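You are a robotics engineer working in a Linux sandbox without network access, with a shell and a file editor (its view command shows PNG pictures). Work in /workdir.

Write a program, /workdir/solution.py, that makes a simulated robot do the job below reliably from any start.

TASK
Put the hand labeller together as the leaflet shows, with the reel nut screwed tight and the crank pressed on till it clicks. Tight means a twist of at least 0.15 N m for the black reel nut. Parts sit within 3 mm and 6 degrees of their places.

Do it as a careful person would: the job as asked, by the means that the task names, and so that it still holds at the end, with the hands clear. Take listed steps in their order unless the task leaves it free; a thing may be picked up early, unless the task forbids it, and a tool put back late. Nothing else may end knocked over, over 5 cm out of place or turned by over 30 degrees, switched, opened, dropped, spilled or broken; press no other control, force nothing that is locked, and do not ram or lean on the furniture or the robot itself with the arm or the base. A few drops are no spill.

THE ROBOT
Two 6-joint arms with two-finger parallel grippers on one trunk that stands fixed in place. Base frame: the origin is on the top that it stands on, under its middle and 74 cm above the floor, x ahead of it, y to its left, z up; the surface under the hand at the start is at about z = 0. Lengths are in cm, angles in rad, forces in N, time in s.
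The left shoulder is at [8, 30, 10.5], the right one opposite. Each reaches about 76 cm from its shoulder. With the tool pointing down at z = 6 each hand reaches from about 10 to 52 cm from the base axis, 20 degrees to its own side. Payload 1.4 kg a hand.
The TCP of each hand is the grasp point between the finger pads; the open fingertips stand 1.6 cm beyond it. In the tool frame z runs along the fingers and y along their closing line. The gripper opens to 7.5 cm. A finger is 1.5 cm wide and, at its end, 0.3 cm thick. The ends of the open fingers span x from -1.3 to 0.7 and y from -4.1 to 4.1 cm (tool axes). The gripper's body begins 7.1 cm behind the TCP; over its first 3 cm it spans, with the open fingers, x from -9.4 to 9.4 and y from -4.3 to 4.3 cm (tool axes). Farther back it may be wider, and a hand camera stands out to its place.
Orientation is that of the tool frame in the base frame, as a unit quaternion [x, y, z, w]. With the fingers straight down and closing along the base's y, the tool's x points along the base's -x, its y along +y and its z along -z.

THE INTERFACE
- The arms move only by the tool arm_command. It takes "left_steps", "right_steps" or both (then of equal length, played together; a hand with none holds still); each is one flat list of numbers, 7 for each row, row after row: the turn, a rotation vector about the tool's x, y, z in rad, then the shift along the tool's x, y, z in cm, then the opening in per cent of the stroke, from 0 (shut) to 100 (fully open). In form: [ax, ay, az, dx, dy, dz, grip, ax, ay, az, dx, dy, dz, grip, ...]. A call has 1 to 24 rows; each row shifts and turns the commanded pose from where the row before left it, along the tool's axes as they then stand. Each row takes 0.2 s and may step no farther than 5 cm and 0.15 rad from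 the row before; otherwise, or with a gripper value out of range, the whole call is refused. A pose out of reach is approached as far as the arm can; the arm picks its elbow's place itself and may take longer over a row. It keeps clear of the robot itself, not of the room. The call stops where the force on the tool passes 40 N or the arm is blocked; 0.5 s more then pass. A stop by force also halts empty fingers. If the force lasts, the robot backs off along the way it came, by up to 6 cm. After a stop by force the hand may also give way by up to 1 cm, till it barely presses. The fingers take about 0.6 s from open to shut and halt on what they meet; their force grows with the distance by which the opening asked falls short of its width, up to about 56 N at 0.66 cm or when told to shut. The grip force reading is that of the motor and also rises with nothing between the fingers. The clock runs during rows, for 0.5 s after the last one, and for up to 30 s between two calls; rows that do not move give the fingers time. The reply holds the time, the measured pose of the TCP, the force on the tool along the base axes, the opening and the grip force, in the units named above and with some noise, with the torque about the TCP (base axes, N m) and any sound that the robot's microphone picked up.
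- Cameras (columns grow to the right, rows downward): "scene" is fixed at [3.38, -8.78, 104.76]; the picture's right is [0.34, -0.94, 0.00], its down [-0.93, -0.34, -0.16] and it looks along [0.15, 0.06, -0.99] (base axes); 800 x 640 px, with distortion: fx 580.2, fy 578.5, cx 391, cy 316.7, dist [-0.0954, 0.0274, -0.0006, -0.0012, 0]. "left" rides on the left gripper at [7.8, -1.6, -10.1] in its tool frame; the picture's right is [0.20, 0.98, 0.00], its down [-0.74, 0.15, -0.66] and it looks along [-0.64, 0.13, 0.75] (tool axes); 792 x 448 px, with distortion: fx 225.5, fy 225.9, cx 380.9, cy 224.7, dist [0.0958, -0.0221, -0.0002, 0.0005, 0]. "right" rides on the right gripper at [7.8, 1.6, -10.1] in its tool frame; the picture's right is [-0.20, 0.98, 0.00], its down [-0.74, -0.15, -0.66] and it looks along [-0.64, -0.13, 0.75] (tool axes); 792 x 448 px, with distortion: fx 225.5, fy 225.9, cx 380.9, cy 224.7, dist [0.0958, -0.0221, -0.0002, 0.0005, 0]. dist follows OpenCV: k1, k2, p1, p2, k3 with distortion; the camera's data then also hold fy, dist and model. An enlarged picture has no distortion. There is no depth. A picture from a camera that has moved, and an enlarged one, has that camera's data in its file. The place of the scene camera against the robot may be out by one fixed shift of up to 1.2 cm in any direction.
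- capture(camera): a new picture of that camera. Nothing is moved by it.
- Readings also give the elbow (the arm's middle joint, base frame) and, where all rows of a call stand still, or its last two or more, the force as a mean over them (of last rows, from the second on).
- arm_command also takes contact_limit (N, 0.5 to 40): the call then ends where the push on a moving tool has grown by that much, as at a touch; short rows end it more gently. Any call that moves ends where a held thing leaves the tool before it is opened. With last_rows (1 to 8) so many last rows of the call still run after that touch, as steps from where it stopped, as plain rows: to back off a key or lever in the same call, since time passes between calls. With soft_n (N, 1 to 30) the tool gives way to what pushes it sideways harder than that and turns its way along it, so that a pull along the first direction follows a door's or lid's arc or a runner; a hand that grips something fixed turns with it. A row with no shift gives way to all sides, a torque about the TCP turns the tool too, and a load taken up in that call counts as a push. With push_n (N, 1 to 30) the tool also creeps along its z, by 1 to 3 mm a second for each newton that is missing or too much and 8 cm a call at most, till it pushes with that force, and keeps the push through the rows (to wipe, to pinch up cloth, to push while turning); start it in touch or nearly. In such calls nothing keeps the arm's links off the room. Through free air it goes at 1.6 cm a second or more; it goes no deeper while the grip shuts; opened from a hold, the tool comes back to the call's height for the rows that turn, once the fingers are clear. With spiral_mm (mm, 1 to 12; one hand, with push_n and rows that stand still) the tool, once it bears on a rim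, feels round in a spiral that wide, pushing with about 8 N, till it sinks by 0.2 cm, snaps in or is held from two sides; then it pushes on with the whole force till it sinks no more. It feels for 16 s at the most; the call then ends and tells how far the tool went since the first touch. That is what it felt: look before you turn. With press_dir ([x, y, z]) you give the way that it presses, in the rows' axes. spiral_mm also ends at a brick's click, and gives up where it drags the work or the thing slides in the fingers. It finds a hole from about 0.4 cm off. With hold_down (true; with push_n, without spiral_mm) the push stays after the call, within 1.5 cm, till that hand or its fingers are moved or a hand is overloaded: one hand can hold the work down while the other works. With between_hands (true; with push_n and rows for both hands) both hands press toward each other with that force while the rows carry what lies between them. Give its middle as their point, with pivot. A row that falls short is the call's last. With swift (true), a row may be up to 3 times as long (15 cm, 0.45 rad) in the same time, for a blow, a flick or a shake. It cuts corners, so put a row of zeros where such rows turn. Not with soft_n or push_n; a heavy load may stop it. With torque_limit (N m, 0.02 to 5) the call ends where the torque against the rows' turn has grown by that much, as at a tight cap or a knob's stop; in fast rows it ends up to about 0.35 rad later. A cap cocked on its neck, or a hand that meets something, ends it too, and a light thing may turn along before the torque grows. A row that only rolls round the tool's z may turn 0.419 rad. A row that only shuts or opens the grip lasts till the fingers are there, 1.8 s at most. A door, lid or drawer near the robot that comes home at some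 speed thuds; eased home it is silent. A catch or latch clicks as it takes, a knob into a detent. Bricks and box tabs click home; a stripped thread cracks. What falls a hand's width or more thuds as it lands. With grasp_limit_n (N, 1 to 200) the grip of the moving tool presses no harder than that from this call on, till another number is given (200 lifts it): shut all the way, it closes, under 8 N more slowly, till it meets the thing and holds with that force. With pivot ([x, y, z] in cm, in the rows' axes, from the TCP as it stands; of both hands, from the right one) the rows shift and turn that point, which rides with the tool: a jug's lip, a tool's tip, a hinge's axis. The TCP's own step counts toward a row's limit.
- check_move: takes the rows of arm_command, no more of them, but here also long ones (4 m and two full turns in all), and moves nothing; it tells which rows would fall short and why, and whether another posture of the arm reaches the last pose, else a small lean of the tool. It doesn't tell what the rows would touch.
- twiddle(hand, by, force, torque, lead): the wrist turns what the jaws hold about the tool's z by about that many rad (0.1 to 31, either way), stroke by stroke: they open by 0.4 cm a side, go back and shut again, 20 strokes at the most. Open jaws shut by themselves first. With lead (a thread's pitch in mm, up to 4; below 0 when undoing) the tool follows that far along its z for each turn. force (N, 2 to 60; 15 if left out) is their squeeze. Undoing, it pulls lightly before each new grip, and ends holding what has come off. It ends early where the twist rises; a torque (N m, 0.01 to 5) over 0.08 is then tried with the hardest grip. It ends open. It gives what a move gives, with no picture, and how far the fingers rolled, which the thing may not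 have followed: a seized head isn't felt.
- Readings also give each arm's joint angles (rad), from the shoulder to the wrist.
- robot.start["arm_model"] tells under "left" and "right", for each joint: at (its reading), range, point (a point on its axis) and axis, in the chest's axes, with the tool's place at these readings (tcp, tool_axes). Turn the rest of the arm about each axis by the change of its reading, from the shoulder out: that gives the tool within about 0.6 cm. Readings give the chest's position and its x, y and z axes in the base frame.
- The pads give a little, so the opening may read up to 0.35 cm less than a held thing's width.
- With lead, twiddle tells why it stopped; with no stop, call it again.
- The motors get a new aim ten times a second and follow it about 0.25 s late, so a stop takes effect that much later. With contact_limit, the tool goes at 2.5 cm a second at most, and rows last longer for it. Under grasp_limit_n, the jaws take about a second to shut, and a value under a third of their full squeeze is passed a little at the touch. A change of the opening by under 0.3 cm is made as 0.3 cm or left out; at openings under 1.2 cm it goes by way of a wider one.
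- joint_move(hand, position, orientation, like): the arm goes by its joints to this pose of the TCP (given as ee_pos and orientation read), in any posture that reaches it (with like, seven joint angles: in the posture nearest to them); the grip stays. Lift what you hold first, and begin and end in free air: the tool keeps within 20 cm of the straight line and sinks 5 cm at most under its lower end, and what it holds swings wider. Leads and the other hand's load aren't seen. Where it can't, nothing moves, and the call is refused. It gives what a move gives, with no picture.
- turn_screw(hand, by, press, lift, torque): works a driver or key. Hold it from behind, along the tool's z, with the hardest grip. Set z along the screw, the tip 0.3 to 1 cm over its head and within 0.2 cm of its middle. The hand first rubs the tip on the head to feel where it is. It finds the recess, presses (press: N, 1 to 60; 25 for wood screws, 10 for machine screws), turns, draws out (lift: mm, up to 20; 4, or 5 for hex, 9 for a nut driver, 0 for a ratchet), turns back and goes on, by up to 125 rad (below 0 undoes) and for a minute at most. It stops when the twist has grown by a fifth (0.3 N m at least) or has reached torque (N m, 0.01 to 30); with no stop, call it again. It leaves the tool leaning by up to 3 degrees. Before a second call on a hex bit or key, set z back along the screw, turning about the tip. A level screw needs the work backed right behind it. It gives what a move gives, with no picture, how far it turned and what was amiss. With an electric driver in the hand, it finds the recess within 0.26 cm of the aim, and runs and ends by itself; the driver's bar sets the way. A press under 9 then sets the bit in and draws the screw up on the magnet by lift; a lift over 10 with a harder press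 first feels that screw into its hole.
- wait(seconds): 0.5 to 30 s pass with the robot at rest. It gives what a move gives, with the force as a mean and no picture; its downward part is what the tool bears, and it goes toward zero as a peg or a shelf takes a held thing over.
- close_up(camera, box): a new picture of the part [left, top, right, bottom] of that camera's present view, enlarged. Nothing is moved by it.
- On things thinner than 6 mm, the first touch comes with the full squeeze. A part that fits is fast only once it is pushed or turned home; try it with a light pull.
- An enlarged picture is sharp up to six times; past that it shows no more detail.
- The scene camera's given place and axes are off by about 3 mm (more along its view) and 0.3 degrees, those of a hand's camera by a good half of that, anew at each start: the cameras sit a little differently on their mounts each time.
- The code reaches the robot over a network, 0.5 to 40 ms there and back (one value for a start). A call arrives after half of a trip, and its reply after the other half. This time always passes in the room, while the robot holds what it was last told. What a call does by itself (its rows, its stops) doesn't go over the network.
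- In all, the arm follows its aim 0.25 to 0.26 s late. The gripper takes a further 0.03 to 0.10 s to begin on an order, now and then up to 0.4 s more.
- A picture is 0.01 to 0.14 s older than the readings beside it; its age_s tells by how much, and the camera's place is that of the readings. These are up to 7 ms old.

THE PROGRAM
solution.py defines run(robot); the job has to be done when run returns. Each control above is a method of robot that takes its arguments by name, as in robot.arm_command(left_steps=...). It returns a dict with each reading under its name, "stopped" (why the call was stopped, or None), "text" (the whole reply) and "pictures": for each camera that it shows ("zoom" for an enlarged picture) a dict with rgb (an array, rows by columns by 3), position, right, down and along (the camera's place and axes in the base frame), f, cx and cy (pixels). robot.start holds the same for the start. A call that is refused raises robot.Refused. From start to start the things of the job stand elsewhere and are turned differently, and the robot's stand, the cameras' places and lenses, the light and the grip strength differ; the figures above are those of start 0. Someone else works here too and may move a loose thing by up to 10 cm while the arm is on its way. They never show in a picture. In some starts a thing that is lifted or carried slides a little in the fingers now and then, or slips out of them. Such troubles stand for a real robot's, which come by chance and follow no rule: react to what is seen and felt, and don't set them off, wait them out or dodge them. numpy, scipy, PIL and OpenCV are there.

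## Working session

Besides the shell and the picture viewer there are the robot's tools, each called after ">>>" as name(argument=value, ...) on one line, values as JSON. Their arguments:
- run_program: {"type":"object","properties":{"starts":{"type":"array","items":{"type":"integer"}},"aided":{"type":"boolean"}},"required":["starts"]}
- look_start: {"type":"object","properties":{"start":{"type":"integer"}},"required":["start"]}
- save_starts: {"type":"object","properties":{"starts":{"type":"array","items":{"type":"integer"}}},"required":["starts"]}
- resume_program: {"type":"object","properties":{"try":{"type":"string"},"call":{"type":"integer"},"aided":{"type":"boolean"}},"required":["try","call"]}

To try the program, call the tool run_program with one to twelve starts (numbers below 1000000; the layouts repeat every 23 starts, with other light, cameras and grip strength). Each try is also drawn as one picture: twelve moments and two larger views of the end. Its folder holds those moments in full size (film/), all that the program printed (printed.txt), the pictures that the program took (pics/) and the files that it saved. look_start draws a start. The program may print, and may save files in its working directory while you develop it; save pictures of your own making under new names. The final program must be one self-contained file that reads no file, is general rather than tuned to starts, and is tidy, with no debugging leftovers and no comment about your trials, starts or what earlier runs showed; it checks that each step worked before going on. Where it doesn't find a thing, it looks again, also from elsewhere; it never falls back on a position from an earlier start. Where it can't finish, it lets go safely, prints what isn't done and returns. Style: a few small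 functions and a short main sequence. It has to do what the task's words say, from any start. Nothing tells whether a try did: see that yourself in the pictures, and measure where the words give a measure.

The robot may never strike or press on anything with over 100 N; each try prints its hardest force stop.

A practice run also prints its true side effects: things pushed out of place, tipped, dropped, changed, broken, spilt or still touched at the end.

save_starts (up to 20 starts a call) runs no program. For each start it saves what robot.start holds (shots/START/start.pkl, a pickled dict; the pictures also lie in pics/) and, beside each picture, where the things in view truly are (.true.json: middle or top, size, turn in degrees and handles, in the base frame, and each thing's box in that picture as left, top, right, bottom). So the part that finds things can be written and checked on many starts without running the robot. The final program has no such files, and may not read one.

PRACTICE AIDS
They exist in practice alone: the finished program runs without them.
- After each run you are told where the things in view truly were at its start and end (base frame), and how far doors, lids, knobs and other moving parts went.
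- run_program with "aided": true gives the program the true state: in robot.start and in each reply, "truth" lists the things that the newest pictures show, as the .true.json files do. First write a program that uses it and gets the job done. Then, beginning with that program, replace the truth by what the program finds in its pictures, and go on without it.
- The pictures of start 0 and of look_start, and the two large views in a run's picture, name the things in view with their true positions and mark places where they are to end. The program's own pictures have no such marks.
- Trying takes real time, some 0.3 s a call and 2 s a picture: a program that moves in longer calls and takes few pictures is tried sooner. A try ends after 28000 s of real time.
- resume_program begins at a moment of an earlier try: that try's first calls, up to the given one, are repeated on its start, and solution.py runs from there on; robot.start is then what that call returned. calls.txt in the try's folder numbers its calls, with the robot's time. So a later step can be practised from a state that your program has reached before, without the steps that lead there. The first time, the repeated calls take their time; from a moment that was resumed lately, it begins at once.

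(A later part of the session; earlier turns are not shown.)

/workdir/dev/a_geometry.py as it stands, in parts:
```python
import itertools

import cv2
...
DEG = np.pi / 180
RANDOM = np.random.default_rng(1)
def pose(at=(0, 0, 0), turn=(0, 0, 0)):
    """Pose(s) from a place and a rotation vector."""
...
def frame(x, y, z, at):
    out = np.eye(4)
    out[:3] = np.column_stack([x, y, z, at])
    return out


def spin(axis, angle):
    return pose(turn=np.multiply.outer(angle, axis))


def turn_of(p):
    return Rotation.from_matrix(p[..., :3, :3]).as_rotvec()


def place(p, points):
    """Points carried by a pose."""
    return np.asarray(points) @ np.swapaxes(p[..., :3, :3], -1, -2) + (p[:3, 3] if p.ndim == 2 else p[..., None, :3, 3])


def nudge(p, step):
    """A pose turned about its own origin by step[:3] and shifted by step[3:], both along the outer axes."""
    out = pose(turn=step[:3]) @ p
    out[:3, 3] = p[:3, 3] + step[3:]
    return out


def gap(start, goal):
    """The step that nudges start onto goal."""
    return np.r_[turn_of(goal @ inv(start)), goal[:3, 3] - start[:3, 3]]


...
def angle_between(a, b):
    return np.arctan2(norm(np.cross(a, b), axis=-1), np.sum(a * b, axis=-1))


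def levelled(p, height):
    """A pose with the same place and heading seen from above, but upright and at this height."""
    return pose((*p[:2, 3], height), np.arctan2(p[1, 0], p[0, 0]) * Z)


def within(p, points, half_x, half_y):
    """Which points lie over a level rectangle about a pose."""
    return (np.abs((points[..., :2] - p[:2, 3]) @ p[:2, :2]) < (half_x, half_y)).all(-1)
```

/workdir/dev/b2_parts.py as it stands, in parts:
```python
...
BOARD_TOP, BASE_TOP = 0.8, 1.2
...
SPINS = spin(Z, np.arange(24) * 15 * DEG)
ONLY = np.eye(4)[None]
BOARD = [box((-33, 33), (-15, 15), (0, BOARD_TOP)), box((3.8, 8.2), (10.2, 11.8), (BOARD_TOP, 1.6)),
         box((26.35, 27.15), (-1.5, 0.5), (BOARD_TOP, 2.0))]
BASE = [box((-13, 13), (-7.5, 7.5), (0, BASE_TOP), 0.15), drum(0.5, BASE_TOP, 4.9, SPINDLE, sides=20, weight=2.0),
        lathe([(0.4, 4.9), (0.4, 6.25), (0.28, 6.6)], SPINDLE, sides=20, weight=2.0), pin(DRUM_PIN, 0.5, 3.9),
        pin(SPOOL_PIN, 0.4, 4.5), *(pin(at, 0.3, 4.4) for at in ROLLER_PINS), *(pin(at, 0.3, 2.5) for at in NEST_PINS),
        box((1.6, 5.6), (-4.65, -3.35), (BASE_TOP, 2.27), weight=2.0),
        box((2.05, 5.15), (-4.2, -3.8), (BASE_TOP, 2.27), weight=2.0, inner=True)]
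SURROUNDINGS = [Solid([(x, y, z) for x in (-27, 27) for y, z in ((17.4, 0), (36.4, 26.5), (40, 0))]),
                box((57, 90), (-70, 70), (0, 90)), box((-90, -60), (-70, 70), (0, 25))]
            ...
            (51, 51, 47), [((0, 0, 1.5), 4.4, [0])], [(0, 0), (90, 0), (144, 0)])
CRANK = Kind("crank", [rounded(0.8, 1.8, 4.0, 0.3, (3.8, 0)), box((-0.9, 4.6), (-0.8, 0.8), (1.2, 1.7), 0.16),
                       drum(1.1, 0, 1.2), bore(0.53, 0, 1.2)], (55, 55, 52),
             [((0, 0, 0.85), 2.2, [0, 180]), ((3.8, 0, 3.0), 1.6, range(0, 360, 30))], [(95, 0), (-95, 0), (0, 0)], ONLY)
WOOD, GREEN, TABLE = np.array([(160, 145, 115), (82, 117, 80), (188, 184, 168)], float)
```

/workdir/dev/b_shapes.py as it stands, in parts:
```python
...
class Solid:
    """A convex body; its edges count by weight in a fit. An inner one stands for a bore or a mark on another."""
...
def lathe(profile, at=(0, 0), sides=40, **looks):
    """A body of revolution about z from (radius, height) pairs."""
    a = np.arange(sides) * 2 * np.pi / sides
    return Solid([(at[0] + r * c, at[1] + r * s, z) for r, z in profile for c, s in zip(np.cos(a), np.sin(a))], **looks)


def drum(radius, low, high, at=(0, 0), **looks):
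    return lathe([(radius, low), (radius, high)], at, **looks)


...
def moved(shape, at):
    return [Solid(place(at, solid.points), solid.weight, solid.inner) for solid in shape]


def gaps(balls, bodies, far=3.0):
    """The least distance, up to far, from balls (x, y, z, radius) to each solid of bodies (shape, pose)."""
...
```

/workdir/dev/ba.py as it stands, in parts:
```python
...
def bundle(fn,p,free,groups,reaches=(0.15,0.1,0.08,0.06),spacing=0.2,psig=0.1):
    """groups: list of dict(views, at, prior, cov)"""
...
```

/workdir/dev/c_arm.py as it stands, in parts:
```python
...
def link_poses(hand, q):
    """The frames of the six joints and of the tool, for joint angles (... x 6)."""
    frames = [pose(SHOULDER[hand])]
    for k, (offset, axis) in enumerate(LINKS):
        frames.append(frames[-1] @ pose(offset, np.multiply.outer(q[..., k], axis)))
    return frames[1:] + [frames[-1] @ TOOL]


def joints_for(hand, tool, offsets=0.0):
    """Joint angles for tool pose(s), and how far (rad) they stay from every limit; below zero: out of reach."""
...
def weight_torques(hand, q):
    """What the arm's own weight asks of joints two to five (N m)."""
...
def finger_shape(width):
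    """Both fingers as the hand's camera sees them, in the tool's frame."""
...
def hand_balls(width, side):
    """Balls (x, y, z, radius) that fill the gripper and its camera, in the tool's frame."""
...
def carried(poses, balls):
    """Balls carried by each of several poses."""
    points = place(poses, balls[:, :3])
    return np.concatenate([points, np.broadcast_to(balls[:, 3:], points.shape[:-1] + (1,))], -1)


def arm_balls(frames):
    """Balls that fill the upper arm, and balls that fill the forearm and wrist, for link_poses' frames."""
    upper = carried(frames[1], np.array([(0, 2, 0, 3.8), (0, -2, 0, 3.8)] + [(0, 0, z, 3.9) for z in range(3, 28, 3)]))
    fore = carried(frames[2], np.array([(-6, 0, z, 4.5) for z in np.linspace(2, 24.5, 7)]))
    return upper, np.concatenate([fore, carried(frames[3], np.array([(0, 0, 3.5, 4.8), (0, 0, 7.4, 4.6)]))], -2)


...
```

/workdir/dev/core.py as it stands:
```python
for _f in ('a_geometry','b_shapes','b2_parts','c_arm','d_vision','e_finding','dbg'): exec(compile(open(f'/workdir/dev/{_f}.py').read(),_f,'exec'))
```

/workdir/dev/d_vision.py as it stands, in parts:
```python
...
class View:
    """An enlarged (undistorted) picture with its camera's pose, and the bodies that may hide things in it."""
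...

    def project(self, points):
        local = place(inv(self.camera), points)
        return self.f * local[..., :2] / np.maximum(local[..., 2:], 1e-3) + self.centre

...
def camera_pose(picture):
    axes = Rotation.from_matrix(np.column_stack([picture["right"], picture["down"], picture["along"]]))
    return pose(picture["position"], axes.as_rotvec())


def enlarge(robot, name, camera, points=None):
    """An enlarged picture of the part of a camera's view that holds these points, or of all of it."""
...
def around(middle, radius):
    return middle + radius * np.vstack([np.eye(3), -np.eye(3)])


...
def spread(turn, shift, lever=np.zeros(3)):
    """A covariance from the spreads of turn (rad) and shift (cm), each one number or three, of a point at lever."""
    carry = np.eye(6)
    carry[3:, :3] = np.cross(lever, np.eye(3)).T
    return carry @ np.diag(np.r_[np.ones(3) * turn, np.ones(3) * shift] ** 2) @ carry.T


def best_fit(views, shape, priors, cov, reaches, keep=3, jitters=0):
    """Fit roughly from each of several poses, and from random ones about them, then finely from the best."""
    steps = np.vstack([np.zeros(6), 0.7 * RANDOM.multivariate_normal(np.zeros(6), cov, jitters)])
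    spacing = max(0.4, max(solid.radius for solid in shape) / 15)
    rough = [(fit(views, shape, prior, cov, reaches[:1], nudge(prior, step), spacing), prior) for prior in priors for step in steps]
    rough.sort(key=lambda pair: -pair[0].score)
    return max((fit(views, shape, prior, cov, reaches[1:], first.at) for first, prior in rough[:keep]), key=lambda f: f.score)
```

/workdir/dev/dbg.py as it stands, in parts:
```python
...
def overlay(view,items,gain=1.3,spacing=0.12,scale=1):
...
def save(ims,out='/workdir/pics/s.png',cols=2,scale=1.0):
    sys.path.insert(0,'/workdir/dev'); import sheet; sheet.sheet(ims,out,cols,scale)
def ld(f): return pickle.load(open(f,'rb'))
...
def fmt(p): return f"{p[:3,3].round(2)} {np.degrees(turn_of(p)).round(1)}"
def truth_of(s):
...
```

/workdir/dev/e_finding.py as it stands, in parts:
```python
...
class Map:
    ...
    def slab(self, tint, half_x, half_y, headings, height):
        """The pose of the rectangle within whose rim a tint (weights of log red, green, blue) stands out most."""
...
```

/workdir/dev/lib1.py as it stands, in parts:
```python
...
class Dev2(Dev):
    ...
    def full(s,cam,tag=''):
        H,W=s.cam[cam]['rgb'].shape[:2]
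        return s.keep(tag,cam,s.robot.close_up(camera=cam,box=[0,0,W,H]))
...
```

View /workdir/pics/s.png

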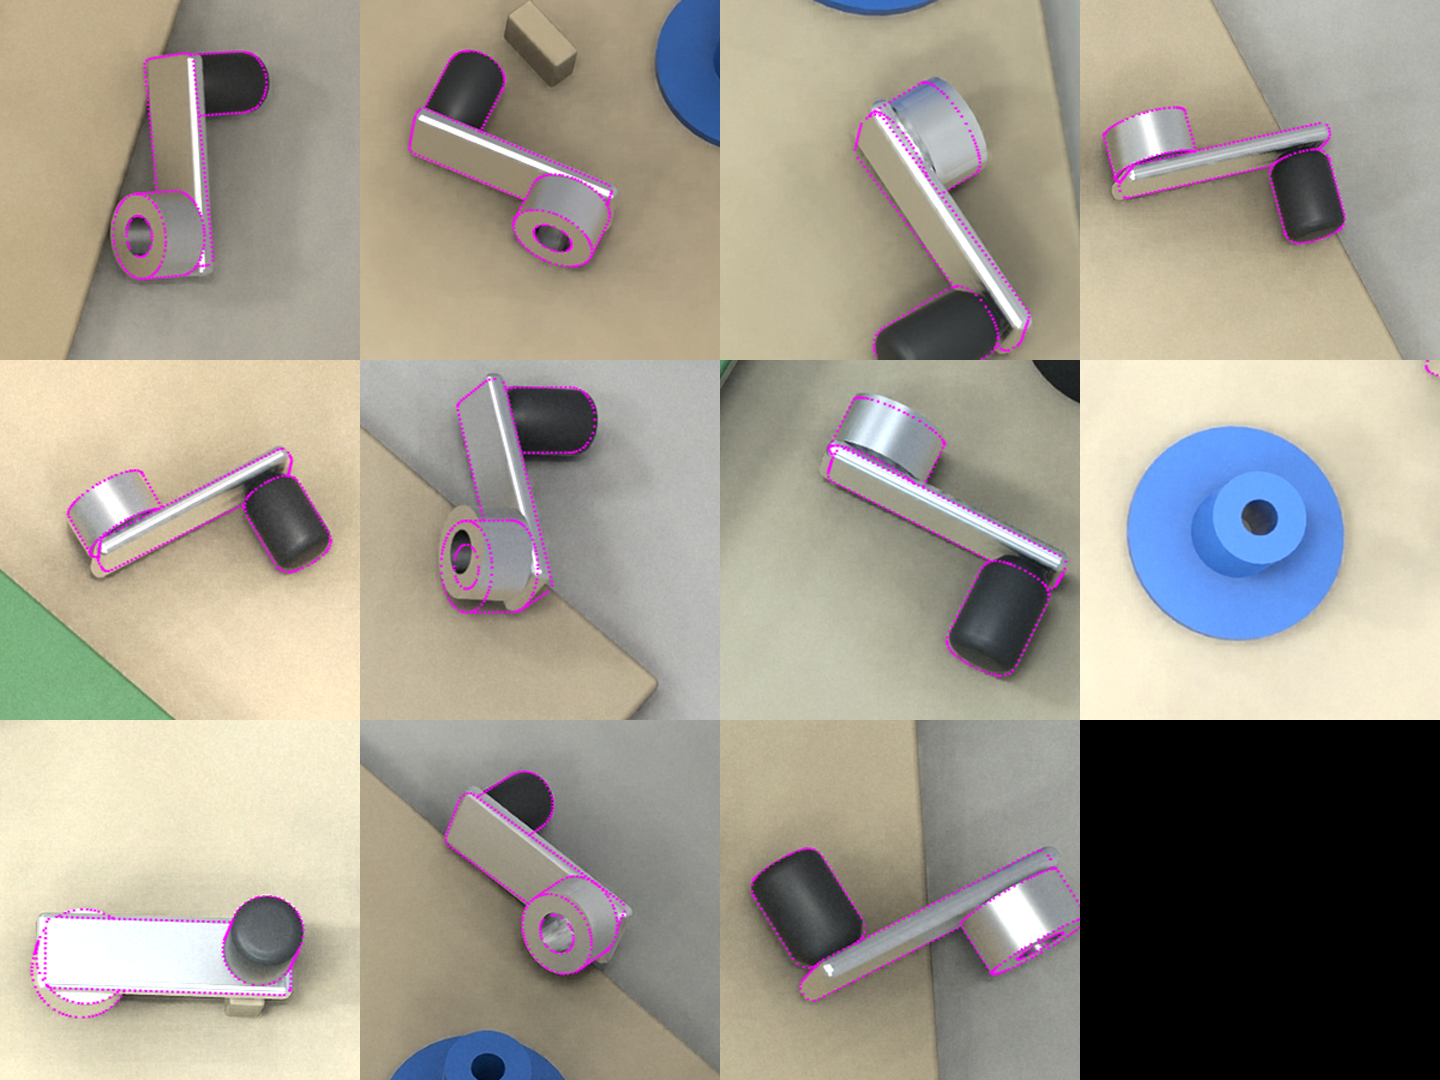

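```bash
cd /workdir; cat dev/ba.py; sed -n 1,43p dev/fit_parts.py | cut -c1-260
```

```text
exec(open('/workdir/dev/core.py').read())
_S=Solid
class _Pts:
    def __init__(s,points,**k): s.points=np.array(points,float)
def points_of(fn,p):
    global Solid
    Solid=_Pts
    try: return [s.points for s in fn(**p)]
    finally: Solid=_S
def bundle(fn,p,free,groups,reaches=(0.15,0.1,0.08,0.06),spacing=0.2,psig=0.1):
    """groups: list of dict(views, at, prior, cov)"""
    p=dict(p); p0=dict(p)
    for reach in reaches:
        shape=fn(**p); P0=points_of(fn,p); off=np.cumsum([0]+[len(a) for a in P0]); P0=np.vstack(P0)
        D=np.stack([(np.vstack(points_of(fn,{**p,k:p[k]+1e-3}))-P0)/1e-3 for k in free],-1)
        H=np.eye(len(free))/psig**2; b=np.array([p0[k]-p[k] for k in free])/psig**2; sc=[]
        for g in groups:
            F=fit(g['views'],shape,g['prior'],g['cov'],[reach],start=g['at'],spacing=spacing); g['at']=F.at; g['score']=F.score; sc.append(F.score)
            A=np.zeros((6+len(free),)*2); c=np.zeros(6+len(free)); A[:6,:6]=inv(g['cov']); c[:6]=A[:6,:6]@gap(F.at,g['prior'])
            for v in g['views']:
                m=Matches(v,shape,F.at,reach,spacing); own,ends,share=v.last
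                if not len(own): continue
                miss,trust,J=m.pull(F.at,1.5)
                dP=D[off[own]+ends[:,0]]*(1-share)[:,None,None]+D[off[own]+ends[:,1]]*share[:,None,None]
                J=np.hstack([J,np.einsum('ni,nik->nk',J[:,3:]@F.at[:3,:3],dP)])
                W=J.T*(0.1*trust*m.weights/(1.5*m.stride)**2); A+=W@J; c+=W@miss
            K=A[6:,:6]@inv(A[:6,:6]); H+=A[6:,6:]-K@A[:6,6:]; b+=c[6:]-K@c[:6]
        d=np.linalg.solve(H,b)
        for k,x in zip(free,d): p[k]+=x
        sd=np.sqrt(np.diag(inv(H)))
    print('score',np.mean(sc).round(3),np.min(sc).round(2),' '.join(f'{k}={p[k]:.3f}'+(f'±{s:.2f}' if s>0.01 else '') for k,s in zip(free,sd)))
    return p
def multi(views,shape,prior,cov,reaches,n=12,spacing=0.6,seed=0,k=0.4):
    rng=np.random.default_rng(seed); L=np.linalg.cholesky(cov)
    return max((fit(views,shape,prior,cov,reaches,start=nudge(prior,L@rng.normal(size=6)*k*(i>0)),spacing=spacing) for i in range(n)),key=lambda f:f.score)
def truthpose(t):
    return pose([*t['centre'][:2],t['foot_top_z'][0]],[0,0,t['yaw']*DEG])
def mount_of(start,h): return inv(readpose(start,h))@camera_pose(start['pictures'][h])
def rough_hand(w):
    out=[box((-9,1.8),(-4.6,4.6),(-16,-6.5))]
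    for s in (1,-1):
        out.append(Solid([(x,s*(w/2+y),z) for x,y,z in [(-.5,0,1.6),(.8,0,1.6),(-.5,.3,1.6),(.8,.3,1.6),(1.1,0,-7),(-6.5,0,-7),(1.1,2.2,-6.5),(-6.5,2.2,-6.5)]]))
    return out
exec(open('/workdir/dev/ba.py').read())
import inspect
def flanged(R,t,r,h,b): return [drum(R,0,t),drum(r,t,h),drum(b,0,h)]
def hub(R=4.2,t=.25,r=1.15,h=2.6,b=.53): return flanged(R,t,r,h,b)
def cover(R=4.2,t=.25,r=1.2,h=1.4,b=.53): return flanged(R,t,r,h,b)
def spool(R=2.6,t=.25,r=1.1,h=2.9,b=.43): return flanged(R,t,r,h,b)
def roll(R=2.9,h=2.2,c=1.42,b=1.25): return [drum(R,0,h),drum(c,0,h),drum(b,0,h)]
def roller(R=.88,h=2.8,b=.33): return [drum(R,0,h),drum(b,0,h)]
def nut(R=1.27,h=1.3,b=.41): return [drum(R,0,h),drum(b,0,h)]
def drum_(R=2.2,h=2.7,c=1.15,h2=2.8,r=.45,top=4.0,tip=.33): return [drum(R,0,h),drum(c,0,h2),lathe([(r,h2),(r,top-.3),(tip,top)])]
def nest(a=2.2,y0=-1.45,y1=-.05,y2=1.45,h=1.6,hx=1.4,hy=-.75,b=.34,v=.15,e=1.25):
    return [box((-a,a),(y0,y1),(0,h))]+[prism([(0,y1),(0,v),(s*e,y2),(s*a,y2),(s*a,y1)],0,h) for s in(1,-1)]+[drum(b,0,h,(s*hx,hy)) for s in (1,-1)]
def plate(a=1.5,t=.15,h=3.4,A=2.1,B=.7,H=.9,ia=1.6,ib=.25): return [box((-a,a),(-t,t),(0,h)),box((-A,A),(-B,B),(0,H)),box((-ia,ia),(-ib,ib),(0,H))]
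def crank(R=1.08,h=1.3,t=1.75,x0=-.75,x1=4.6,w=.75,rr=.15,kx=3.8,kr=.8,kt=4.0,kb=1.8,c=.3,b=.48):
    a=np.linspace(0,np.pi/2,4)
    return [drum(R,0,h),box((x0,x1),(-w,w),(h,t),rr),lathe([(kr-c+c*np.sin(x),z+s*c*(np.cos(x)-1)) for x in a for z,s in((kt,1),(kb,-1))],(kx,0)),drum(b,0,h)]
FN=dict(hub=hub,cover=cover,spool=spool,roll=roll,roller=roller,nut=nut,drum=drum_,nest=nest,plate=plate,crank=crank)
FIX=dict(hub='R',cover='R',spool='R',roll='R',roller='h',nut='h',drum='R',nest='a',plate='h',crank='kt')
G=ld('dev/basegroups.pkl'); HAND=rough_hand(7.5); ims=[]
for name in sys.argv[1:]:
    fn=FN[name]; p={k:v.default for k,v in inspect.signature(fn).parameters.items()}; shape=fn(); groups=[]
    for run in ('runs/005_start2','runs/005_start9','runs/005_start7'):
        for i,t in enumerate(ld(run+'/truth.pkl')):
            if t['name'].split()[-1]!=name: continue
            tag=name+(str(i) if name=='roller' else '')
            if name=='crank': cands=[pose(t['centre'],[0,0,t['yaw']*DEG])@spin(X,s*t['tilt']*DEG)@pose([-1.75,0,-2]) for s in (1,-1)]
            elif t['tilt']>2: continue
            else: cands=[truthpose(t)]
            for f in sorted(glob.glob(f'{run}/p*_{tag}_?.pkl'))[1::2]+glob.glob(f'{run}/p*_s_{tag}.pkl'):
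                d=ld(f); h=d['cam']; gs=[g for g in G if g['run']==run and g['cam']==h]
                if h=='scene': C=gs[0]['true']@inv(gs[0]['at']); sc=[]; cov=spread(0.015,0.3)
                else:
                    R=readpose(d['read'],h); g=min(gs,key=lambda g:norm(gap(g['read'],R)*[10,10,10,1,1,1])); C=g['true']@inv(g['at']); sc=[(HAND,C@R,0.25)]; cov=spread(0.04,0.7)
                if name=='crank': cov=cov*2
                v=View(d['pic'],C@camera_pose(d['pic']),sc)
                F=max((multi([v],shape,c,cov,[0.8,0.4,0.15],n=10,spacing=0.3,k=0.8) for c in cands),key=lambda f:f.score)
                if F.score>0.45: groups.append(dict(views=[v],at=F.at,prior=F.at,cov=cov))
    print(name,len(groups),end=' ')
    p=bundle(fn,p,[k for k in p if k!=FIX[name]],groups,reaches=(0.3,0.25,0.2,0.15,0.1,0.08,0.06),spacing=0.15,psig=0.2)
    print('   ',[round(float(g['score']),2) for g in groups])
    for g in groups[:2]:
        im=overlay(g['views'][0],[(fn(**p),g['at'])],1.1); u=g['views'][0].project(g['at'][:3,3]+[0,0,1]).astype(int); x=np.clip(u[0]-200,0,im.shape[1]-400); y=np.clip(u[1]-200,0,im.shape[0]-400); ims.append(im[y:y+400,x:x+400])
save(ims,cols=4)
```

```bash
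cd /workdir; cat > /tmp/c.py <<'E'
exec(open('/workdir/dev/ba.py').read())
def crank(R=1.1,h=1.2,t=1.7,x0=-1.1,x1=4.6,w=.8,rr=.12,kx=3.8,kr=.8,kt=4.0,kb=1.8,c=.3,b=.53,h0=0.):
    a=np.linspace(0,np.pi/2,4)
    return [drum(R,h0,h),box((x0,x1),(-w,w),(h,t),rr),lathe([(kr-c+c*np.sin(x),z+s*c*(np.cos(x)-1)) for x in a for z,s in((kt,1),(kb,-1))],(kx,0)),drum(b,h0,h)]
import inspect
p={k:v.default for k,v in inspect.signature(crank).parameters.items()}; shape=crank(); groups=[]
for s in range(12):
    fs=glob.glob(f'runs/007_start{s}/p*_crank.pkl')
    if not fs or s==8: continue
    d=ld(fs[0]); v=View(d['pic']); t=[t for t in truth_of(s) if t['name']=='crank'][0]
    cands=[pose(t['centre'],[0,0,t['yaw']*DEG])@spin(X,s*t['tilt']*DEG)@pose([-1.75,0,-2]) for s in (1,-1)]
    cov=spread(.05,[1,1,1])
    F=best_fit([v],shape,cands,spread(.05,[1,1,.6]),[1,.5,.25,.12],5,30); groups.append(dict(views=[v],at=F.at,prior=F.at,cov=spread(.03,.4)))
    print(s,t['size'],t['tilt'],round(F.score,2),end='; ')
p=bundle(crank,p,[k for k in p if k not in('kt',)],groups,reaches=(0.3,0.25,0.2,0.15,0.1,0.1),spacing=0.12,psig=0.15)
print([round(float(g['score']),2) for g in groups])
ims=[]
for g in groups[:8]:
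    im=overlay(g['views'][0],[(crank(**p),g['at'])],1.1); u=g['views'][0].project(place(g['at'],CRANK.middle)).astype(int); x=np.clip(u[0]-150,0,im.shape[1]-300); y=np.clip(u[1]-150,0,im.shape[0]-300); ims.append(im[y:y+300,x:x+300])
save(ims,cols=4,scale=1.2)
E
python /tmp/c.py
```

```text
0 [5.7, 2.2, 4.0] 114 0.53; 1 [5.7, 2.2, 4.0] 94 0.7; 2 [5.7, 2.2, 4.0] 94 0.64; 3 [5.7, 2.2, 4.0] 94 0.64; 4 [5.7, 2.2, 4.0] 94 0.59; 5 [5.7, 2.2, 4.0] 98 0.37; 6 [5.7, 2.2, 4.0] 94 0.56; 7 [5.7, 2.2, 4.0] 94 0.73; 9 [5.7, 2.2, 4.0] 0 0.56; 10 [5.7, 2.2, 4.0] 115 0.54; 11 [5.7, 2.2, 4.0] 93 0.68; score 0.662 0.43 R=1.098 h=1.205±0.02 t=1.675±0.02 x0=-1.085±0.02 x1=4.588±0.02 w=0.847±0.02 rr=0.146±0.03 kx=3.810±0.01 kr=0.784 kb=1.818±0.04 c=0.306±0.04 b=0.537±0.01 h0=-0.031±0.02
[0.74, 0.74, 0.71, 0.71, 0.68, 0.43, 0.55, 0.76, 0.61, 0.7, 0.67]
```

View /workdir/pics/s.png

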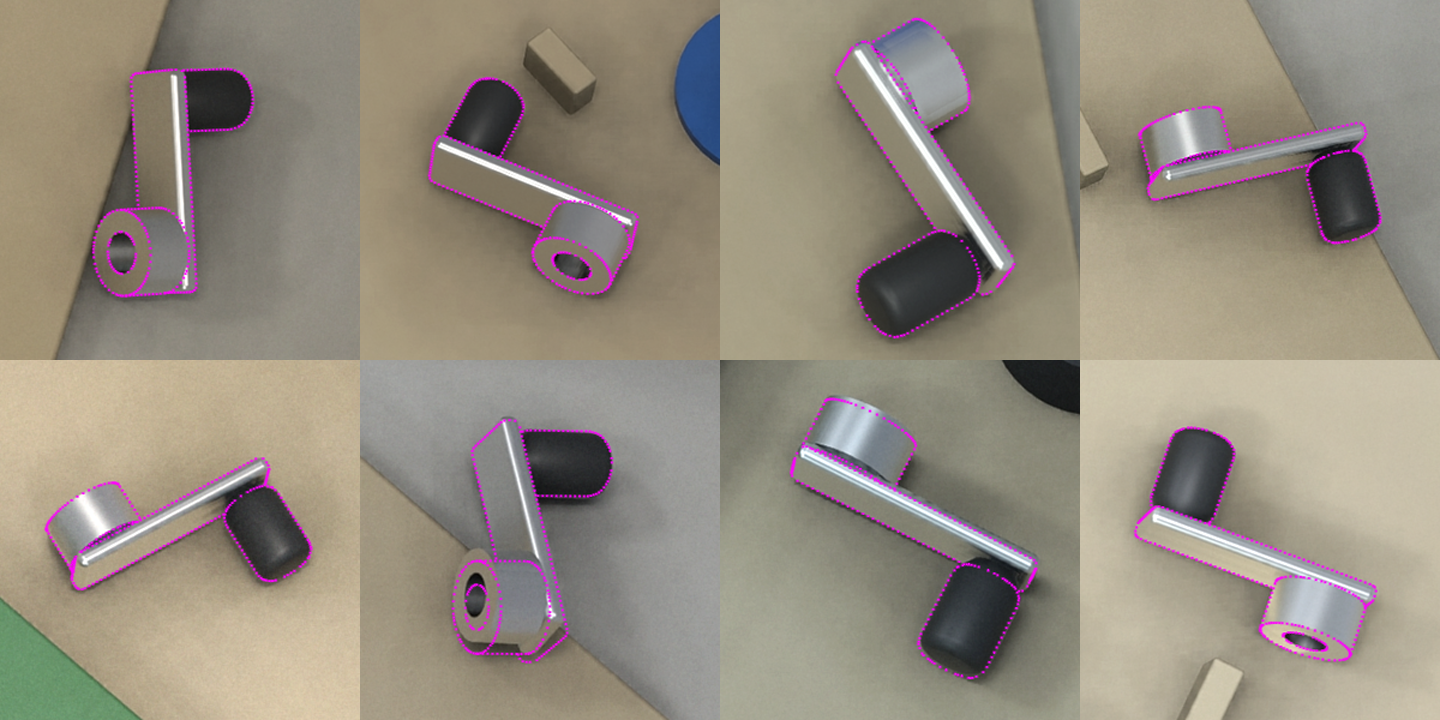

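```bash
cd /workdir; sed -i 's/box((-0.9, 4.6), (-0.8, 0.8), (1.2, 1.7), 0.16)/box((-1.1, 4.6), (-0.85, 0.85), (1.2, 1.7), 0.15)/; s/\[(95, 0), (-95, 0), (0, 0)\]/[(94, 0), (-94, 0), (0, 0)]/' dev/b2_parts.py
cat > dev/f_arm.py <<'E'


# ---------------------------------------------------------------- moving an arm

class Trouble(Exception):
    """A step went otherwise than planned."""


class Arm:
    """One arm, moved and seen in true poses: its readings are corrected by the joint errors learnt so far."""

    FLEX = np.array([0.045, 0.08, 0.55, 1.05]) * DEG
    DOUBT = np.array([1.0, 1.0, 1.0, 2.2, 2.2, 2.2, 0.04, 0.06, 0.3, 0.5]) * DEG

    def __init__(self, robot, hand):
        self.robot, self.hand = robot, hand
        self.errors = np.r_[np.zeros(6), self.FLEX]
        self.opening, self.held, self.hold = STROKE, None, None
        self.take(robot.start)
        self.mount = self.given_mount = inv(self.reading) @ camera_pose(robot.start["pictures"][hand])

    def take(self, reply):
        turn = Rotation.from_quat(reply[self.hand + "_orientation"]).as_rotvec()
        self.reading, self.width = pose(reply[self.hand + "_ee_pos"], turn), reply[self.hand + "_width"]
        self.reply = reply
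        return reply

    def offsets(self, q, errors=None):
        errors = self.errors if errors is None else errors
        return errors[:6] + (errors[6:] * weight_torques(self.hand, q)) @ np.eye(4, 6, 1)

    def true_joints(self, reading, errors=None):
        q = joints_for(self.hand, reading)[0]
        return q + self.offsets(q, errors)

    def true_tool(self, reading, errors=None):
        return link_poses(self.hand, self.true_joints(reading, errors))[-1]

    @property
    def q(self):
        return self.true_joints(self.reading)

    @property
    def tool(self):
        return self.true_tool(self.reading)

    def solve(self, tools):
        return joints_for(self.hand, tools, self.errors[:6])

    def balls(self, q, width=None, load=None):
        """Balls that fill the upper arm, the forearm, and the hand with its load (balls in the tool's frame)."""
        frames = link_poses(self.hand, q)
        hand = hand_balls(self.width if width is None else width, SIDE[self.hand])
        return (*arm_balls(frames), carried(frames[-1], hand if load is None else np.vstack([hand, load])))

    def command(self, rows, **options):
        rows = np.column_stack([rows, np.full(len(rows), 100 * self.opening / STROKE)])
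        return self.take(self.robot.arm_command(**{self.hand + "_steps": rows.round(5).ravel().tolist()}, **options))

    def follow(self, path, stride=3.5, **options):
        """Move through joint angles, easing in and out; tells why it stopped on the way, if it did."""
        path = np.vstack([self.q, path])
        path = np.vstack([np.linspace(a, b, 40, endpoint=False) for a, b in zip(path, path[1:])] + [path[-1]])
        path -= self.offsets(path)
        tools = link_poses(self.hand, path)[-1]
        steps = inv(tools[:-1]) @ tools[1:]
        effort = np.cumsum(np.r_[0, np.maximum(norm(steps[:, :3, 3], axis=1) / stride, norm(turn_of(steps), axis=1) / 0.13) + 1e-9])
        calls = np.linspace(0, effort[-1], 2 + int(effort[-1] / 20))
        for first, last in zip(calls, calls[1:]):
            count = np.arange(int(min(3 * (last - first) + 1, last - first + 3)))
            pace = np.cumsum(np.minimum(np.minimum(count + 1, count[::-1] + 1), 3))
            marks = np.r_[first, first + (last - first) * pace / pace[-1]]
            tools = link_poses(self.hand, np.column_stack([np.interp(marks, effort, joint) for joint in path.T]))[-1]
            tools[0] = self.reading
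            steps = inv(tools[:-1]) @ tools[1:]
            rows = np.hstack([turn_of(steps), steps[:, :3, 3]])
            rows /= np.maximum(np.maximum(norm(rows[:, :3], axis=1) / 0.149, norm(rows[:, 3:], axis=1) / 4.9), 1)[:, None]
            stopped = self.command(rows, **options)["stopped"]
            if stopped:
                return stopped
        return None

    def glide(self, goal, stride=1.5, **options):
        """Move the tool straight to a pose."""
        start = self.tool
        path, margin = self.solve(np.array([nudge(start, share * gap(start, goal)) for share in np.linspace(0.2, 1, 5)]))
        if margin.min() < -0.03:
            raise Trouble("the arm can't get there")
        return self.follow(path, stride, **options)

    def settle(self, goal, within_cm=0.15, **options):
        """Glide to a pose, and again while the arm comes to rest beside it."""
        for _ in range(7):
            miss = gap(self.tool, goal)
            if norm(miss * (5, 5, 5, 1, 1, 0.5)) < within_cm:
                return
            if self.glide(goal, **options):
                raise Trouble("the hand met something")
        if norm(gap(self.tool, goal)[3:]) > within_cm + 0.3:
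            raise Trouble("the arm doesn't get there")

    def grip(self, opening, **options):
        self.opening = min(opening, STROKE)
        self.command(np.zeros((1, 6)), **options)

    def look(self, points=None):
        """A view by the hand's camera, enlarged about these points."""
        picture = enlarge(self.robot, self.hand, self.tool @ self.mount, points)
        self.reading = camera_pose(picture) @ inv(self.given_mount)
        view = View(picture, self.tool @ self.mount, [(finger_shape(self.width), self.tool, 0.12)])
        view.reading, view.tool = self.reading, self.tool
        return view

    def find_mount(self):
        """Measure where the camera sits on the hand, by the fingers in its pictures."""
        shifts = []
        for opening in (2.0, 5.0):
            self.grip(opening)
            view = self.look(place(self.tool, around(-0.5 * Z, np.array([1.5, opening / 2 + 0.5, 2.2]))))
            view.camera, view.screens = self.given_mount, []
            cov = spread(0.002, 0.15, self.given_mount[:3, 3])
            shifts.append(best_fit([view], finger_shape(self.width), ONLY, cov, (0.4, 0.2, 0.1, 0.07), jitters=8))
            note("mount", self.hand, fmt(shifts[-1].at), round(shifts[-1].score, 2))  # DEV
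        weights = [inv(found.cov) for found in shifts]
        mean = np.linalg.solve(sum(weights), sum(w @ gap(np.eye(4), found.at) for w, found in zip(weights, shifts)))
        self.mount = inv(nudge(np.eye(4), mean)) @ self.given_mount
E
cat > dev/g_bench.py <<'E'


# ---------------------------------------------------------------- what is where

class Thing:
    """A part at a pose."""

    def __init__(self, kind, at):
        self.kind, self.at = kind, at

    @property
    def middle(self):
        return place(self.at, self.kind.middle)


def hull_of(balls):
    corners = np.array(list(itertools.product((-0.75, 0.75), repeat=3)))
    return Solid((balls[:, None, :3] + balls[:, None, 3:] * np.vstack([corners[[0, 3, 5, 6]], around(0, 1.1)])).reshape(-1, 3))


class Bench:
    """The arms, the board, the base with the parts fitted so far (in its frame), and the loose parts."""

    BASE_DOUBT = np.array([1.5, 1.5, 0.02])
    ROOM = [box((-60, 120), (-120, 120), (-5, 0)), *STAND]

    def __init__(self, robot):
        self.robot, self.arms = robot, [Arm(robot, hand) for hand in HANDS]
        self.camera = camera_pose(robot.start["pictures"]["scene"])
        self.board = self.base = None
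        self.loose, self.fitted = [], []
        self.cov = np.diag(np.r_[Arm.DOUBT, Arm.DOUBT, self.BASE_DOUBT] ** 2)

    def other(self, arm):
        return self.arms[arm is self.arms[0]]

    def machine(self):
        return BASE + [solid for thing in self.fitted for solid in moved(thing.kind.shape, thing.at)]

    def bodies(self, arm=None, but=None):
        """All that an arm must keep clear of."""
        bodies = [(self.ROOM, np.eye(4))] + [(thing.kind.shape, thing.at) for thing in self.loose if thing is not but]
        if self.board is not None:
            bodies += [(BOARD + SURROUNDINGS, self.board), (self.machine(), self.base)]
        if arm:
            other = self.other(arm)
            bodies.append(([hull_of(balls) for balls in other.balls(other.q)], np.eye(4)))
        return bodies

    def ground(self, point):
        """The height of the level surface under a point."""
        return BOARD_TOP + BASE_TOP if within(self.base, point, 13, 7.5) else BOARD_TOP * within(self.board, point, 33, 15)

    def look(self, points=None):
        return View(enlarge(self.robot, "scene", self.camera, points), self.camera)

    def chart(self, view):
        return Map(view, np.vstack([balls for arm in self.arms for balls in arm.balls(arm.q)]))

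    def find_board(self):
        """Find the board, and level the scene camera by it."""
        view = self.look()
        guess = self.chart(view).slab((1, 0, -1), 33, 15, np.arange(-120, -59, 2.5) * DEG, 0)
        found = best_fit([view], BOARD, [guess], spread((0.01, 0.01, 0.03), 1), (2, 1, 0.6, 0.4), jitters=6)
        note("board", fmt(found.at), round(found.score, 2))  # DEV
        if found.score < 0.3:
            raise Trouble("the board isn't to be seen")
        self.camera = levelled(found.at, 0) @ inv(found.at) @ self.camera
        return levelled(found.at, 0)

    def find_base(self):
        """Find the base, either way round, with the scene camera."""
        guess = self.chart(self.look()).slab((-0.5, 1, -0.5), 13, 7.5, np.arange(0, 180, 5) * DEG, BOARD_TOP)
        view = self.look(place(guess, BASE[0].points * 1.1))
        found = best_fit([view], self.machine(), guess @ SPINS[::12], spread((0.003, 0.003, 0.05), (1, 1, 0.02)), (1.5, 0.7, 0.4, 0.2), jitters=4)
        note("base", fmt(found.at), round(found.score, 2))  # DEV
        if found.score < 0.3:
            raise Trouble("the base isn't to be seen")
        self.base = levelled(found.at, BOARD_TOP)
        self.cov[20:], self.cov[:, 20:] = 0, 0
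        self.cov[20:, 20:] = np.diag(self.BASE_DOUBT ** 2)

    def sight_base(self, arm, views):
        """Fit the base in views from one pose of a hand, learn from it, and give the base's pose in the tool's frame."""
        own = slice(0, 10) if arm is self.arms[0] else slice(10, 20)
        reading, tool = views[0].reading, views[0].tool
        self.cov[20:, 20:] += np.diag([0.03, 0.03, 0.002]) ** 2

        def expected(step):
            base = nudge(self.base, np.r_[0, 0, step[22], step[20:22], 0])
            return tool @ inv(arm.true_tool(reading, arm.errors + step[own])) @ base

        def slopes(step):
            return np.column_stack([gap(expected(step), expected(step + d)) / 1e-4 for d in 1e-4 * np.eye(23)])

        step, noise = np.zeros(23), spread(0.15 * DEG, 0.05, tool[:3, 3] - self.base[:3, 3])
        slope = slopes(step)
        doubt = slope @ self.cov @ slope.T + noise
        reach = np.clip(1.5 * np.trace(doubt[3:, 3:]) ** 0.5, 0.5, 3.5)
        hiding = [(thing.kind.shape, thing.at, 0.4) for thing in self.loose]
        hiding += [(arm.held.kind.shape, tool @ arm.hold, 0.15)] if arm.held else []
        shown = [view.behind(hiding) for view in views]
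        found = best_fit(shown, self.machine(), [self.base], 4 * doubt, np.geomspace(reach, 0.1, 5), jitters=int(10 * reach))
        note("sight", arm.hand, f"score {found.score:.2f} seen {found.seen:.0f} reach {reach:.1f}", fmt(inv(self.base) @ found.at))  # DEV
        picture("base", shown, [(self.machine(), found.at)])  # DEV
        if found.score < 0.35 or found.seen < 60:
            raise Trouble("the base isn't where it was")
        for _ in range(3):
            slope = slopes(step)
            gain = self.cov @ slope.T @ inv(slope @ self.cov @ slope.T + noise + found.cov)
            step = gain @ (gap(expected(step), found.at) + slope @ step)
        self.cov -= gain @ slope @ self.cov
        for k, each in enumerate(self.arms):
            each.errors = each.errors + step[10 * k:10 * k + 10]
        self.base = nudge(self.base, np.r_[0, 0, step[22], step[20:22], 0])
        return inv(tool) @ found.at
E
cat > dev/h_travel.py <<'E'


# ---------------------------------------------------------------- getting about

def clearances(arm, q, bodies, width=None, load=None):
    """The least distance of the arm, at these joint angles, from each solid of bodies and from its own upper arm."""
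    upper, fore, hand = arm.balls(np.atleast_2d(q), width, load)
    rough = hand[:, (hand[0, :, 3] > 1) | (np.arange(hand.shape[1]) % 8 == 0), None]
    own = norm(rough[..., :3] - upper[:, None, :, :3], axis=-1) - rough[..., 3] - upper[:, None, :, 3]
    return np.r_[gaps(np.concatenate([fore, hand], 1), bodies), min(own.min(), 3.0)]


def load_of(kind, hold):
    points = place(hold, kind.points[::max(1, len(kind.points) // 60)])
    return np.column_stack([points, np.full(len(points), 0.2)])


def raised(arm, q, height):
    """Joint angles with the tool at least this high, straight above its place as far as the joints allow."""
    tool = link_poses(arm.hand, q)[-1]
    if tool[2, 3] >= height:
        return q
    tool[2, 3] = height
    return np.clip(arm.solve(tool)[0], np.minimum(q, LOWEST + (0.1, 0.1, 0.55, 0.1, 0.1, 0.1)), np.maximum(q, HIGHEST - 0.1))


def travel(bench, arm, goal):
    """Take the arm to these joint angles by a way that is high and clear."""
    bodies, start = bench.bodies(arm), arm.q
    load = load_of(arm.held.kind, arm.hold) if arm.held else None
    ends = clearances(arm, np.array([start, goal]), bodies, load=load)
    needed = np.minimum(2.0, ends - 0.25 * np.abs(ends) - 0.1)
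    for attempt in range(80):
        height = (13, 17, 23)[attempt % 3]
        way = [start, raised(arm, start, height), raised(arm, goal, height), goal]
        if attempt >= 3:
            way.insert(2, np.clip((way[1] + way[2]) / 2 + RANDOM.normal(0, 0.2 + attempt / 150, 6), LOWEST + 0.3, HIGHEST - 0.3))
        legs = (np.linspace(a, b, 3 + int(10 * np.abs(a - b).max())) for a, b in zip(way, way[1:]))
        if all(arm.solve(link_poses(arm.hand, leg)[-1])[1].min() > -0.05
               and (clearances(arm, leg, bodies, load=load) > needed).all() for leg in legs):
            note("travel", arm.hand, attempt, goal.round(2))  # DEV
            if arm.follow(way[1:]):
                raise Trouble("the arm was stopped on its way")
            return
    raise Trouble("there is no clear way for the arm")


def park(bench, arm, swing=0.1):
    """Fold the arm up over its shoulder, out of the other's way and of the scene camera's."""
    goal = np.array([swing * SIDE[arm.hand], -0.7, 1.7, 0.2, 0, 0])
    if np.abs(arm.q - goal).max() > 0.15:
        travel(bench, arm, goal)


def viewpoints(bench, arm, target, count):
    """Joint angles, each unlike the ones before, at which the hand's camera looks at a point from well above the parts."""
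    q = RANDOM.uniform((-1.7, -0.6, 0.6, -0.2, -0.6, -1.5), (1.7, 1.3, 2.8, 1.35, 0.6, 1.5), (20000, 6))
    tools = link_poses(arm.hand, q)[-1]
    cameras = tools @ arm.mount
    rays = target - cameras[:, :3, 3]
    off_axis, distance = angle_between(rays, cameras[:, :3, 2]), norm(rays, axis=1)
    usable = (tools[:, 2, 3] > 12) & (tools[:, 2, 2] < -0.75) & (angle_between(rays, -Z) < 0.9)
    q = q[np.argsort(off_axis + distance / 25 + 9 * ~usable)[:40]]
    bodies, apart = bench.bodies(arm), np.linspace(9, 8, len(q))
    while count and apart.max() > 0:
        best = apart.argmax()
        apart[best] = 0
        if clearances(arm, q[best], bodies).min() > 2.5:
            apart, count = np.minimum(apart, norm(q - q[best], axis=1)), count - 1
            yield q[best]


def calibrate(bench):
    """Learn each arm's errors from views of the base, and bring the scene camera into line with the arms."""
    first = bench.base
    for arm in bench.arms:
        arm.find_mount()
        seen = 0
        for q in viewpoints(bench, arm, bench.base[:3, 3], 8):
            travel(bench, arm, q)
            try:
                bench.sight_base(arm, [arm.look(place(bench.base, BASE[0].points * 1.2))])
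                seen += 1
            except Trouble:
                continue
            if seen == 4:
                break
        park(bench, arm)
        note("errors", arm.hand, (arm.errors / DEG).round(2), fmt(bench.base))  # DEV
    shift = bench.base @ inv(first)
    bench.camera, bench.board = shift @ bench.camera, shift @ bench.board
E
python - <<'E'
s=open('/workdir/dev/d_vision.py').read()
s=s.replace('''    def project(self, points):''','''    def behind(self, screens):
        """The same view with more bodies that may hide things."""
        view = copy.copy(self)
        view.screens = self.screens + screens
        return view

    def project(self, points):''')
open('/workdir/dev/d_vision.py','w').write(s)
s=open('/workdir/dev/a_geometry.py').read()
s=s.replace('import itertools\n','import copy\nimport itertools\n')
open('/workdir/dev/a_geometry.py','w').write(s)
E
cat > dev/core.py <<'E'
import glob as _g
for _f in sorted(_g.glob('/workdir/dev/[a-z]_*.py')+_g.glob('/workdir/dev/[a-z][0-9]_*.py'),key=lambda f:f.split('/')[-1].split('_')[0])+['/workdir/dev/dbg.py']: exec(compile(open(_f).read(),_f.split('/')[-1],'exec'))
E
cat >> dev/dbg.py <<'E'
class _Log: f=None; n=0; calls=0; t=0; truth={}; keep=True; t0=time.time(); last=None
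def note(*a):
    line=f'[{_Log.calls} t{_Log.t:.0f} r{time.time()-_Log.t0:.0f}] '+' '.join(str(x) for x in a)
    if _Log.f: _Log.f.write(line+'\n'); _Log.f.flush()
    else: print(line)
def picture(tag,views,items):
    if not _Log.f: return
    os.makedirs('dbg',exist_ok=True)
    for k,v in enumerate(views):
        cv2.imwrite(f'dbg/{_Log.calls:04d}_{tag}{k}.jpg',overlay(v,items,1.15,0.2)[...,::-1],[1,85])
class Spy:
    def __init__(s,robot):
        s.robot=robot; s.start=robot.start; s.Refused=robot.Refused; _Log.f=open('log.txt','w'); s.raw=open('raw.txt','w'); s.eat(robot.start); _Log.t0=time.time()
    def eat(s,r):
        _Log.t=r.get('t',_Log.t)
        tr=r.get('truth')
        if tr:
            tr=tr['things'] if isinstance(tr,dict) else tr
            _Log.last=tr
            for t in tr: _Log.truth[t['name']]=t
    def __getattr__(s,name):
        def call(**k):
            r=getattr(s.robot,name)(**k); _Log.calls+=1; s.eat(r)
            o={a:(b if not a.endswith('_steps') else (len(b)//7,np.reshape(b,(-1,7))[:,:6].sum(0).round(2).tolist(),round(b[-1]))) for a,b in k.items()}
            h='left' if 'left_steps' in k or k.get('hand')=='left' else 'right'
            extra=[l for l in r['text'].split('\n') if not l.startswith(('left_','right_','t:','chest'))] if name!='close_up' else ''
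            s.raw.write(f"{_Log.calls} {name} {o} "+(f"-> {r.get(h+'_ee_pos')} F{r.get(h+'_force')} T{r.get(h+'_wrist_torque')} w{r.get(h+'_width')} g{r.get(h+'_grasp_force')} {r['stopped']} {extra}" if name!='close_up' else '')+'\n'); s.raw.flush()
            return r
        return call
def true_near(kind,p):
    c=[t for t in (_Log.last or []) if t['name'].split()[-1]==kind.name.split()[-1]]
    if not c: return ''
    t=min(c,key=lambda t:norm(np.array(t['centre'])-p)); return f"err{(p-t['centre']).round(2)} tilt {t['tilt']}"
E
cat > solution.py <<'E'
exec(open('/workdir/dev/core.py').read())
def run(robot):
    robot=Spy(robot)
    bench=Bench(robot)
    for arm in bench.arms: park(bench,arm)
    board=bench.find_board(); bench.find_base(); bench.board=board
    calibrate(bench)
    note('true base',_Log.truth.get('labeller base'))
    note('board',fmt(bench.board))
E
python -c "
exec(open('dev/core.py').read())
st=ld('shots/0/start.pkl')
class R: start=st
b=Bench(R); a=b.arms[0]; print(a.q, fmt(a.tool)); t=time.time(); print(clearances(a,a.q,b.bodies(a)),time.time()-t)
print([q for q in viewpoints(b,a,np.array([30,0,.8]),4)],time.time()-t)
"
```

```text
[-0.004  0.433  1.344  1.37   0.006 -0.008] [39.77 29.73 11.31] [   0.4 -179.7    0.5]
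[3. 3. 3. 3. 3. 3. 3. 3. 3. 3. 3.] 0.006752490997314453
[array([-0.58 ,  0.313,  1.601,  1.123,  0.506, -0.969]), array([-0.919, -0.466,  2.159,  1.091, -0.258,  1.376]), array([-1.029,  0.382,  1.238,  1.308, -0.39 ,  0.191]), array([-1.004, -0.543,  2.457,  0.568,  0.203, -1.427])] 0.0479893684387207
```

>>> run_program(starts=[0,11], aided=true)

```text
start 0: the program ran to its end; ended at 64 s after 34 calls; force stops 0; side effects: none; picture: runs/008_start0/film.png
truly, at the start (base frame, cm): labeller base middle [28.6, 4.4, 4.3], turned -89.0 degrees; grey reel hub middle [28.6, 34.9, 2.1], turned 35.0 degrees; ampoule label roll middle [39.4, 22.7, 1.9], turned -20.0 degrees; red reel cover middle [11.9, 13.0, 1.1], turned 162.0 degrees; white guide roller middle [14.0, 31.3, 1.4], turned 13.0 degrees; white guide roller middle [16.1, -5.1, 2.2], turned 174.0 degrees; steel peel plate middle [41.7, -1.5, 2.5], turned -89.0 degrees; blue take-up spool middle [38.6, -21.1, 2.3], turned -54.0 degrees; black drive drum middle [39.3, -14.0, 2.8], turned -89.0 degrees; orange ampoule nest middle [9.0, -11.6, 0.8], turned 116.0 degrees; black reel nut middle [39.3, 3.4, 1.5], turned -45.0 degrees; crank middle [29.4, -30.2, 1.1], turned 23.0 degrees; labeller work board middle [30.6, 4.4, 1.0], turned -89.0 degrees; labeller leaflet middle [57.5, 3.0, 13.3], turned -90.0 degrees
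truly, at the end (base frame, cm): labeller base middle [28.6, 4.4, 4.3], turned -89.0 degrees; grey reel hub middle [28.6, 34.9, 2.1], turned 35.0 degrees; ampoule label roll middle [39.4, 22.7, 1.9], turned -20.0 degrees; red reel cover middle [11.9, 13.0, 1.1], turned 162.0 degrees; white guide roller middle [14.0, 31.3, 1.4], turned 13.0 degrees; white guide roller middle [16.1, -5.1, 2.2], turned 174.0 degrees; steel peel plate middle [41.7, -1.5, 2.5], turned -89.0 degrees; blue take-up spool middle [38.6, -21.1, 2.3], turned -54.0 degrees; black drive drum middle [39.3, -14.0, 2.8], turned -89.0 degrees; orange ampoule nest middle [9.0, -11.6, 0.8], turned 116.0 degrees; black reel nut middle [39.3, 3.4, 1.5], turned -45.0 degrees; crank middle [29.4, -30.2, 1.1], turned 23.0 degrees

start 11: the program ran to its end; ended at 63 s after 33 calls; force stops 0; side effects: none; picture: runs/008_start11/film.png
truly, at the start (base frame, cm): labeller base middle [35.4, 3.2, 4.3], turned 3.0 degrees; grey reel hub middle [48.2, 29.2, 2.1], turned -161.0 degrees; ampoule label roll middle [34.5, 16.5, 1.9], turned -90.0 degrees; red reel cover middle [30.4, 28.5, 1.5], turned 60.0 degrees; white guide roller middle [15.4, -4.7, 1.4], turned -153.0 degrees; white guide roller middle [20.9, -26.3, 2.2], turned 39.0 degrees; steel peel plate middle [46.0, -8.0, 2.5], turned -90.0 degrees; blue take-up spool middle [41.0, -36.2, 2.0], turned 116.0 degrees; black drive drum middle [46.9, -21.1, 2.8], turned -63.0 degrees; orange ampoule nest middle [22.2, -13.6, 1.6], turned 175.0 degrees; black reel nut middle [49.7, -10.4, 1.5], turned 142.0 degrees; crank middle [33.1, -34.4, 1.7], turned 118.0 degrees; labeller work board middle [35.0, -2.0, 1.0], turned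 -90.0 degrees; labeller leaflet middle [62.5, -2.0, 13.3], turned -90.0 degrees
truly, at the end (base frame, cm): labeller base middle [35.4, 3.2, 4.3], turned 3.0 degrees; grey reel hub middle [48.2, 29.2, 2.1], turned -161.0 degrees; ampoule label roll middle [34.5, 16.5, 1.9], turned -90.0 degrees; red reel cover middle [30.4, 28.5, 1.5], turned 60.0 degrees; white guide roller middle [15.4, -4.7, 1.4], turned -153.0 degrees; white guide roller middle [20.9, -26.3, 2.2], turned 39.0 degrees; steel peel plate middle [46.0, -8.0, 2.5], turned -90.0 degrees; blue take-up spool middle [41.0, -36.2, 2.0], turned 116.0 degrees; black drive drum middle [46.9, -21.1, 2.8], turned -63.0 degrees; orange ampoule nest middle [22.2, -13.6, 1.6], turned 175.0 degrees; black reel nut middle [49.7, -10.4, 1.5], turned 142.0 degrees; crank middle [33.1, -34.4, 1.7], turned 118.0 degrees
```

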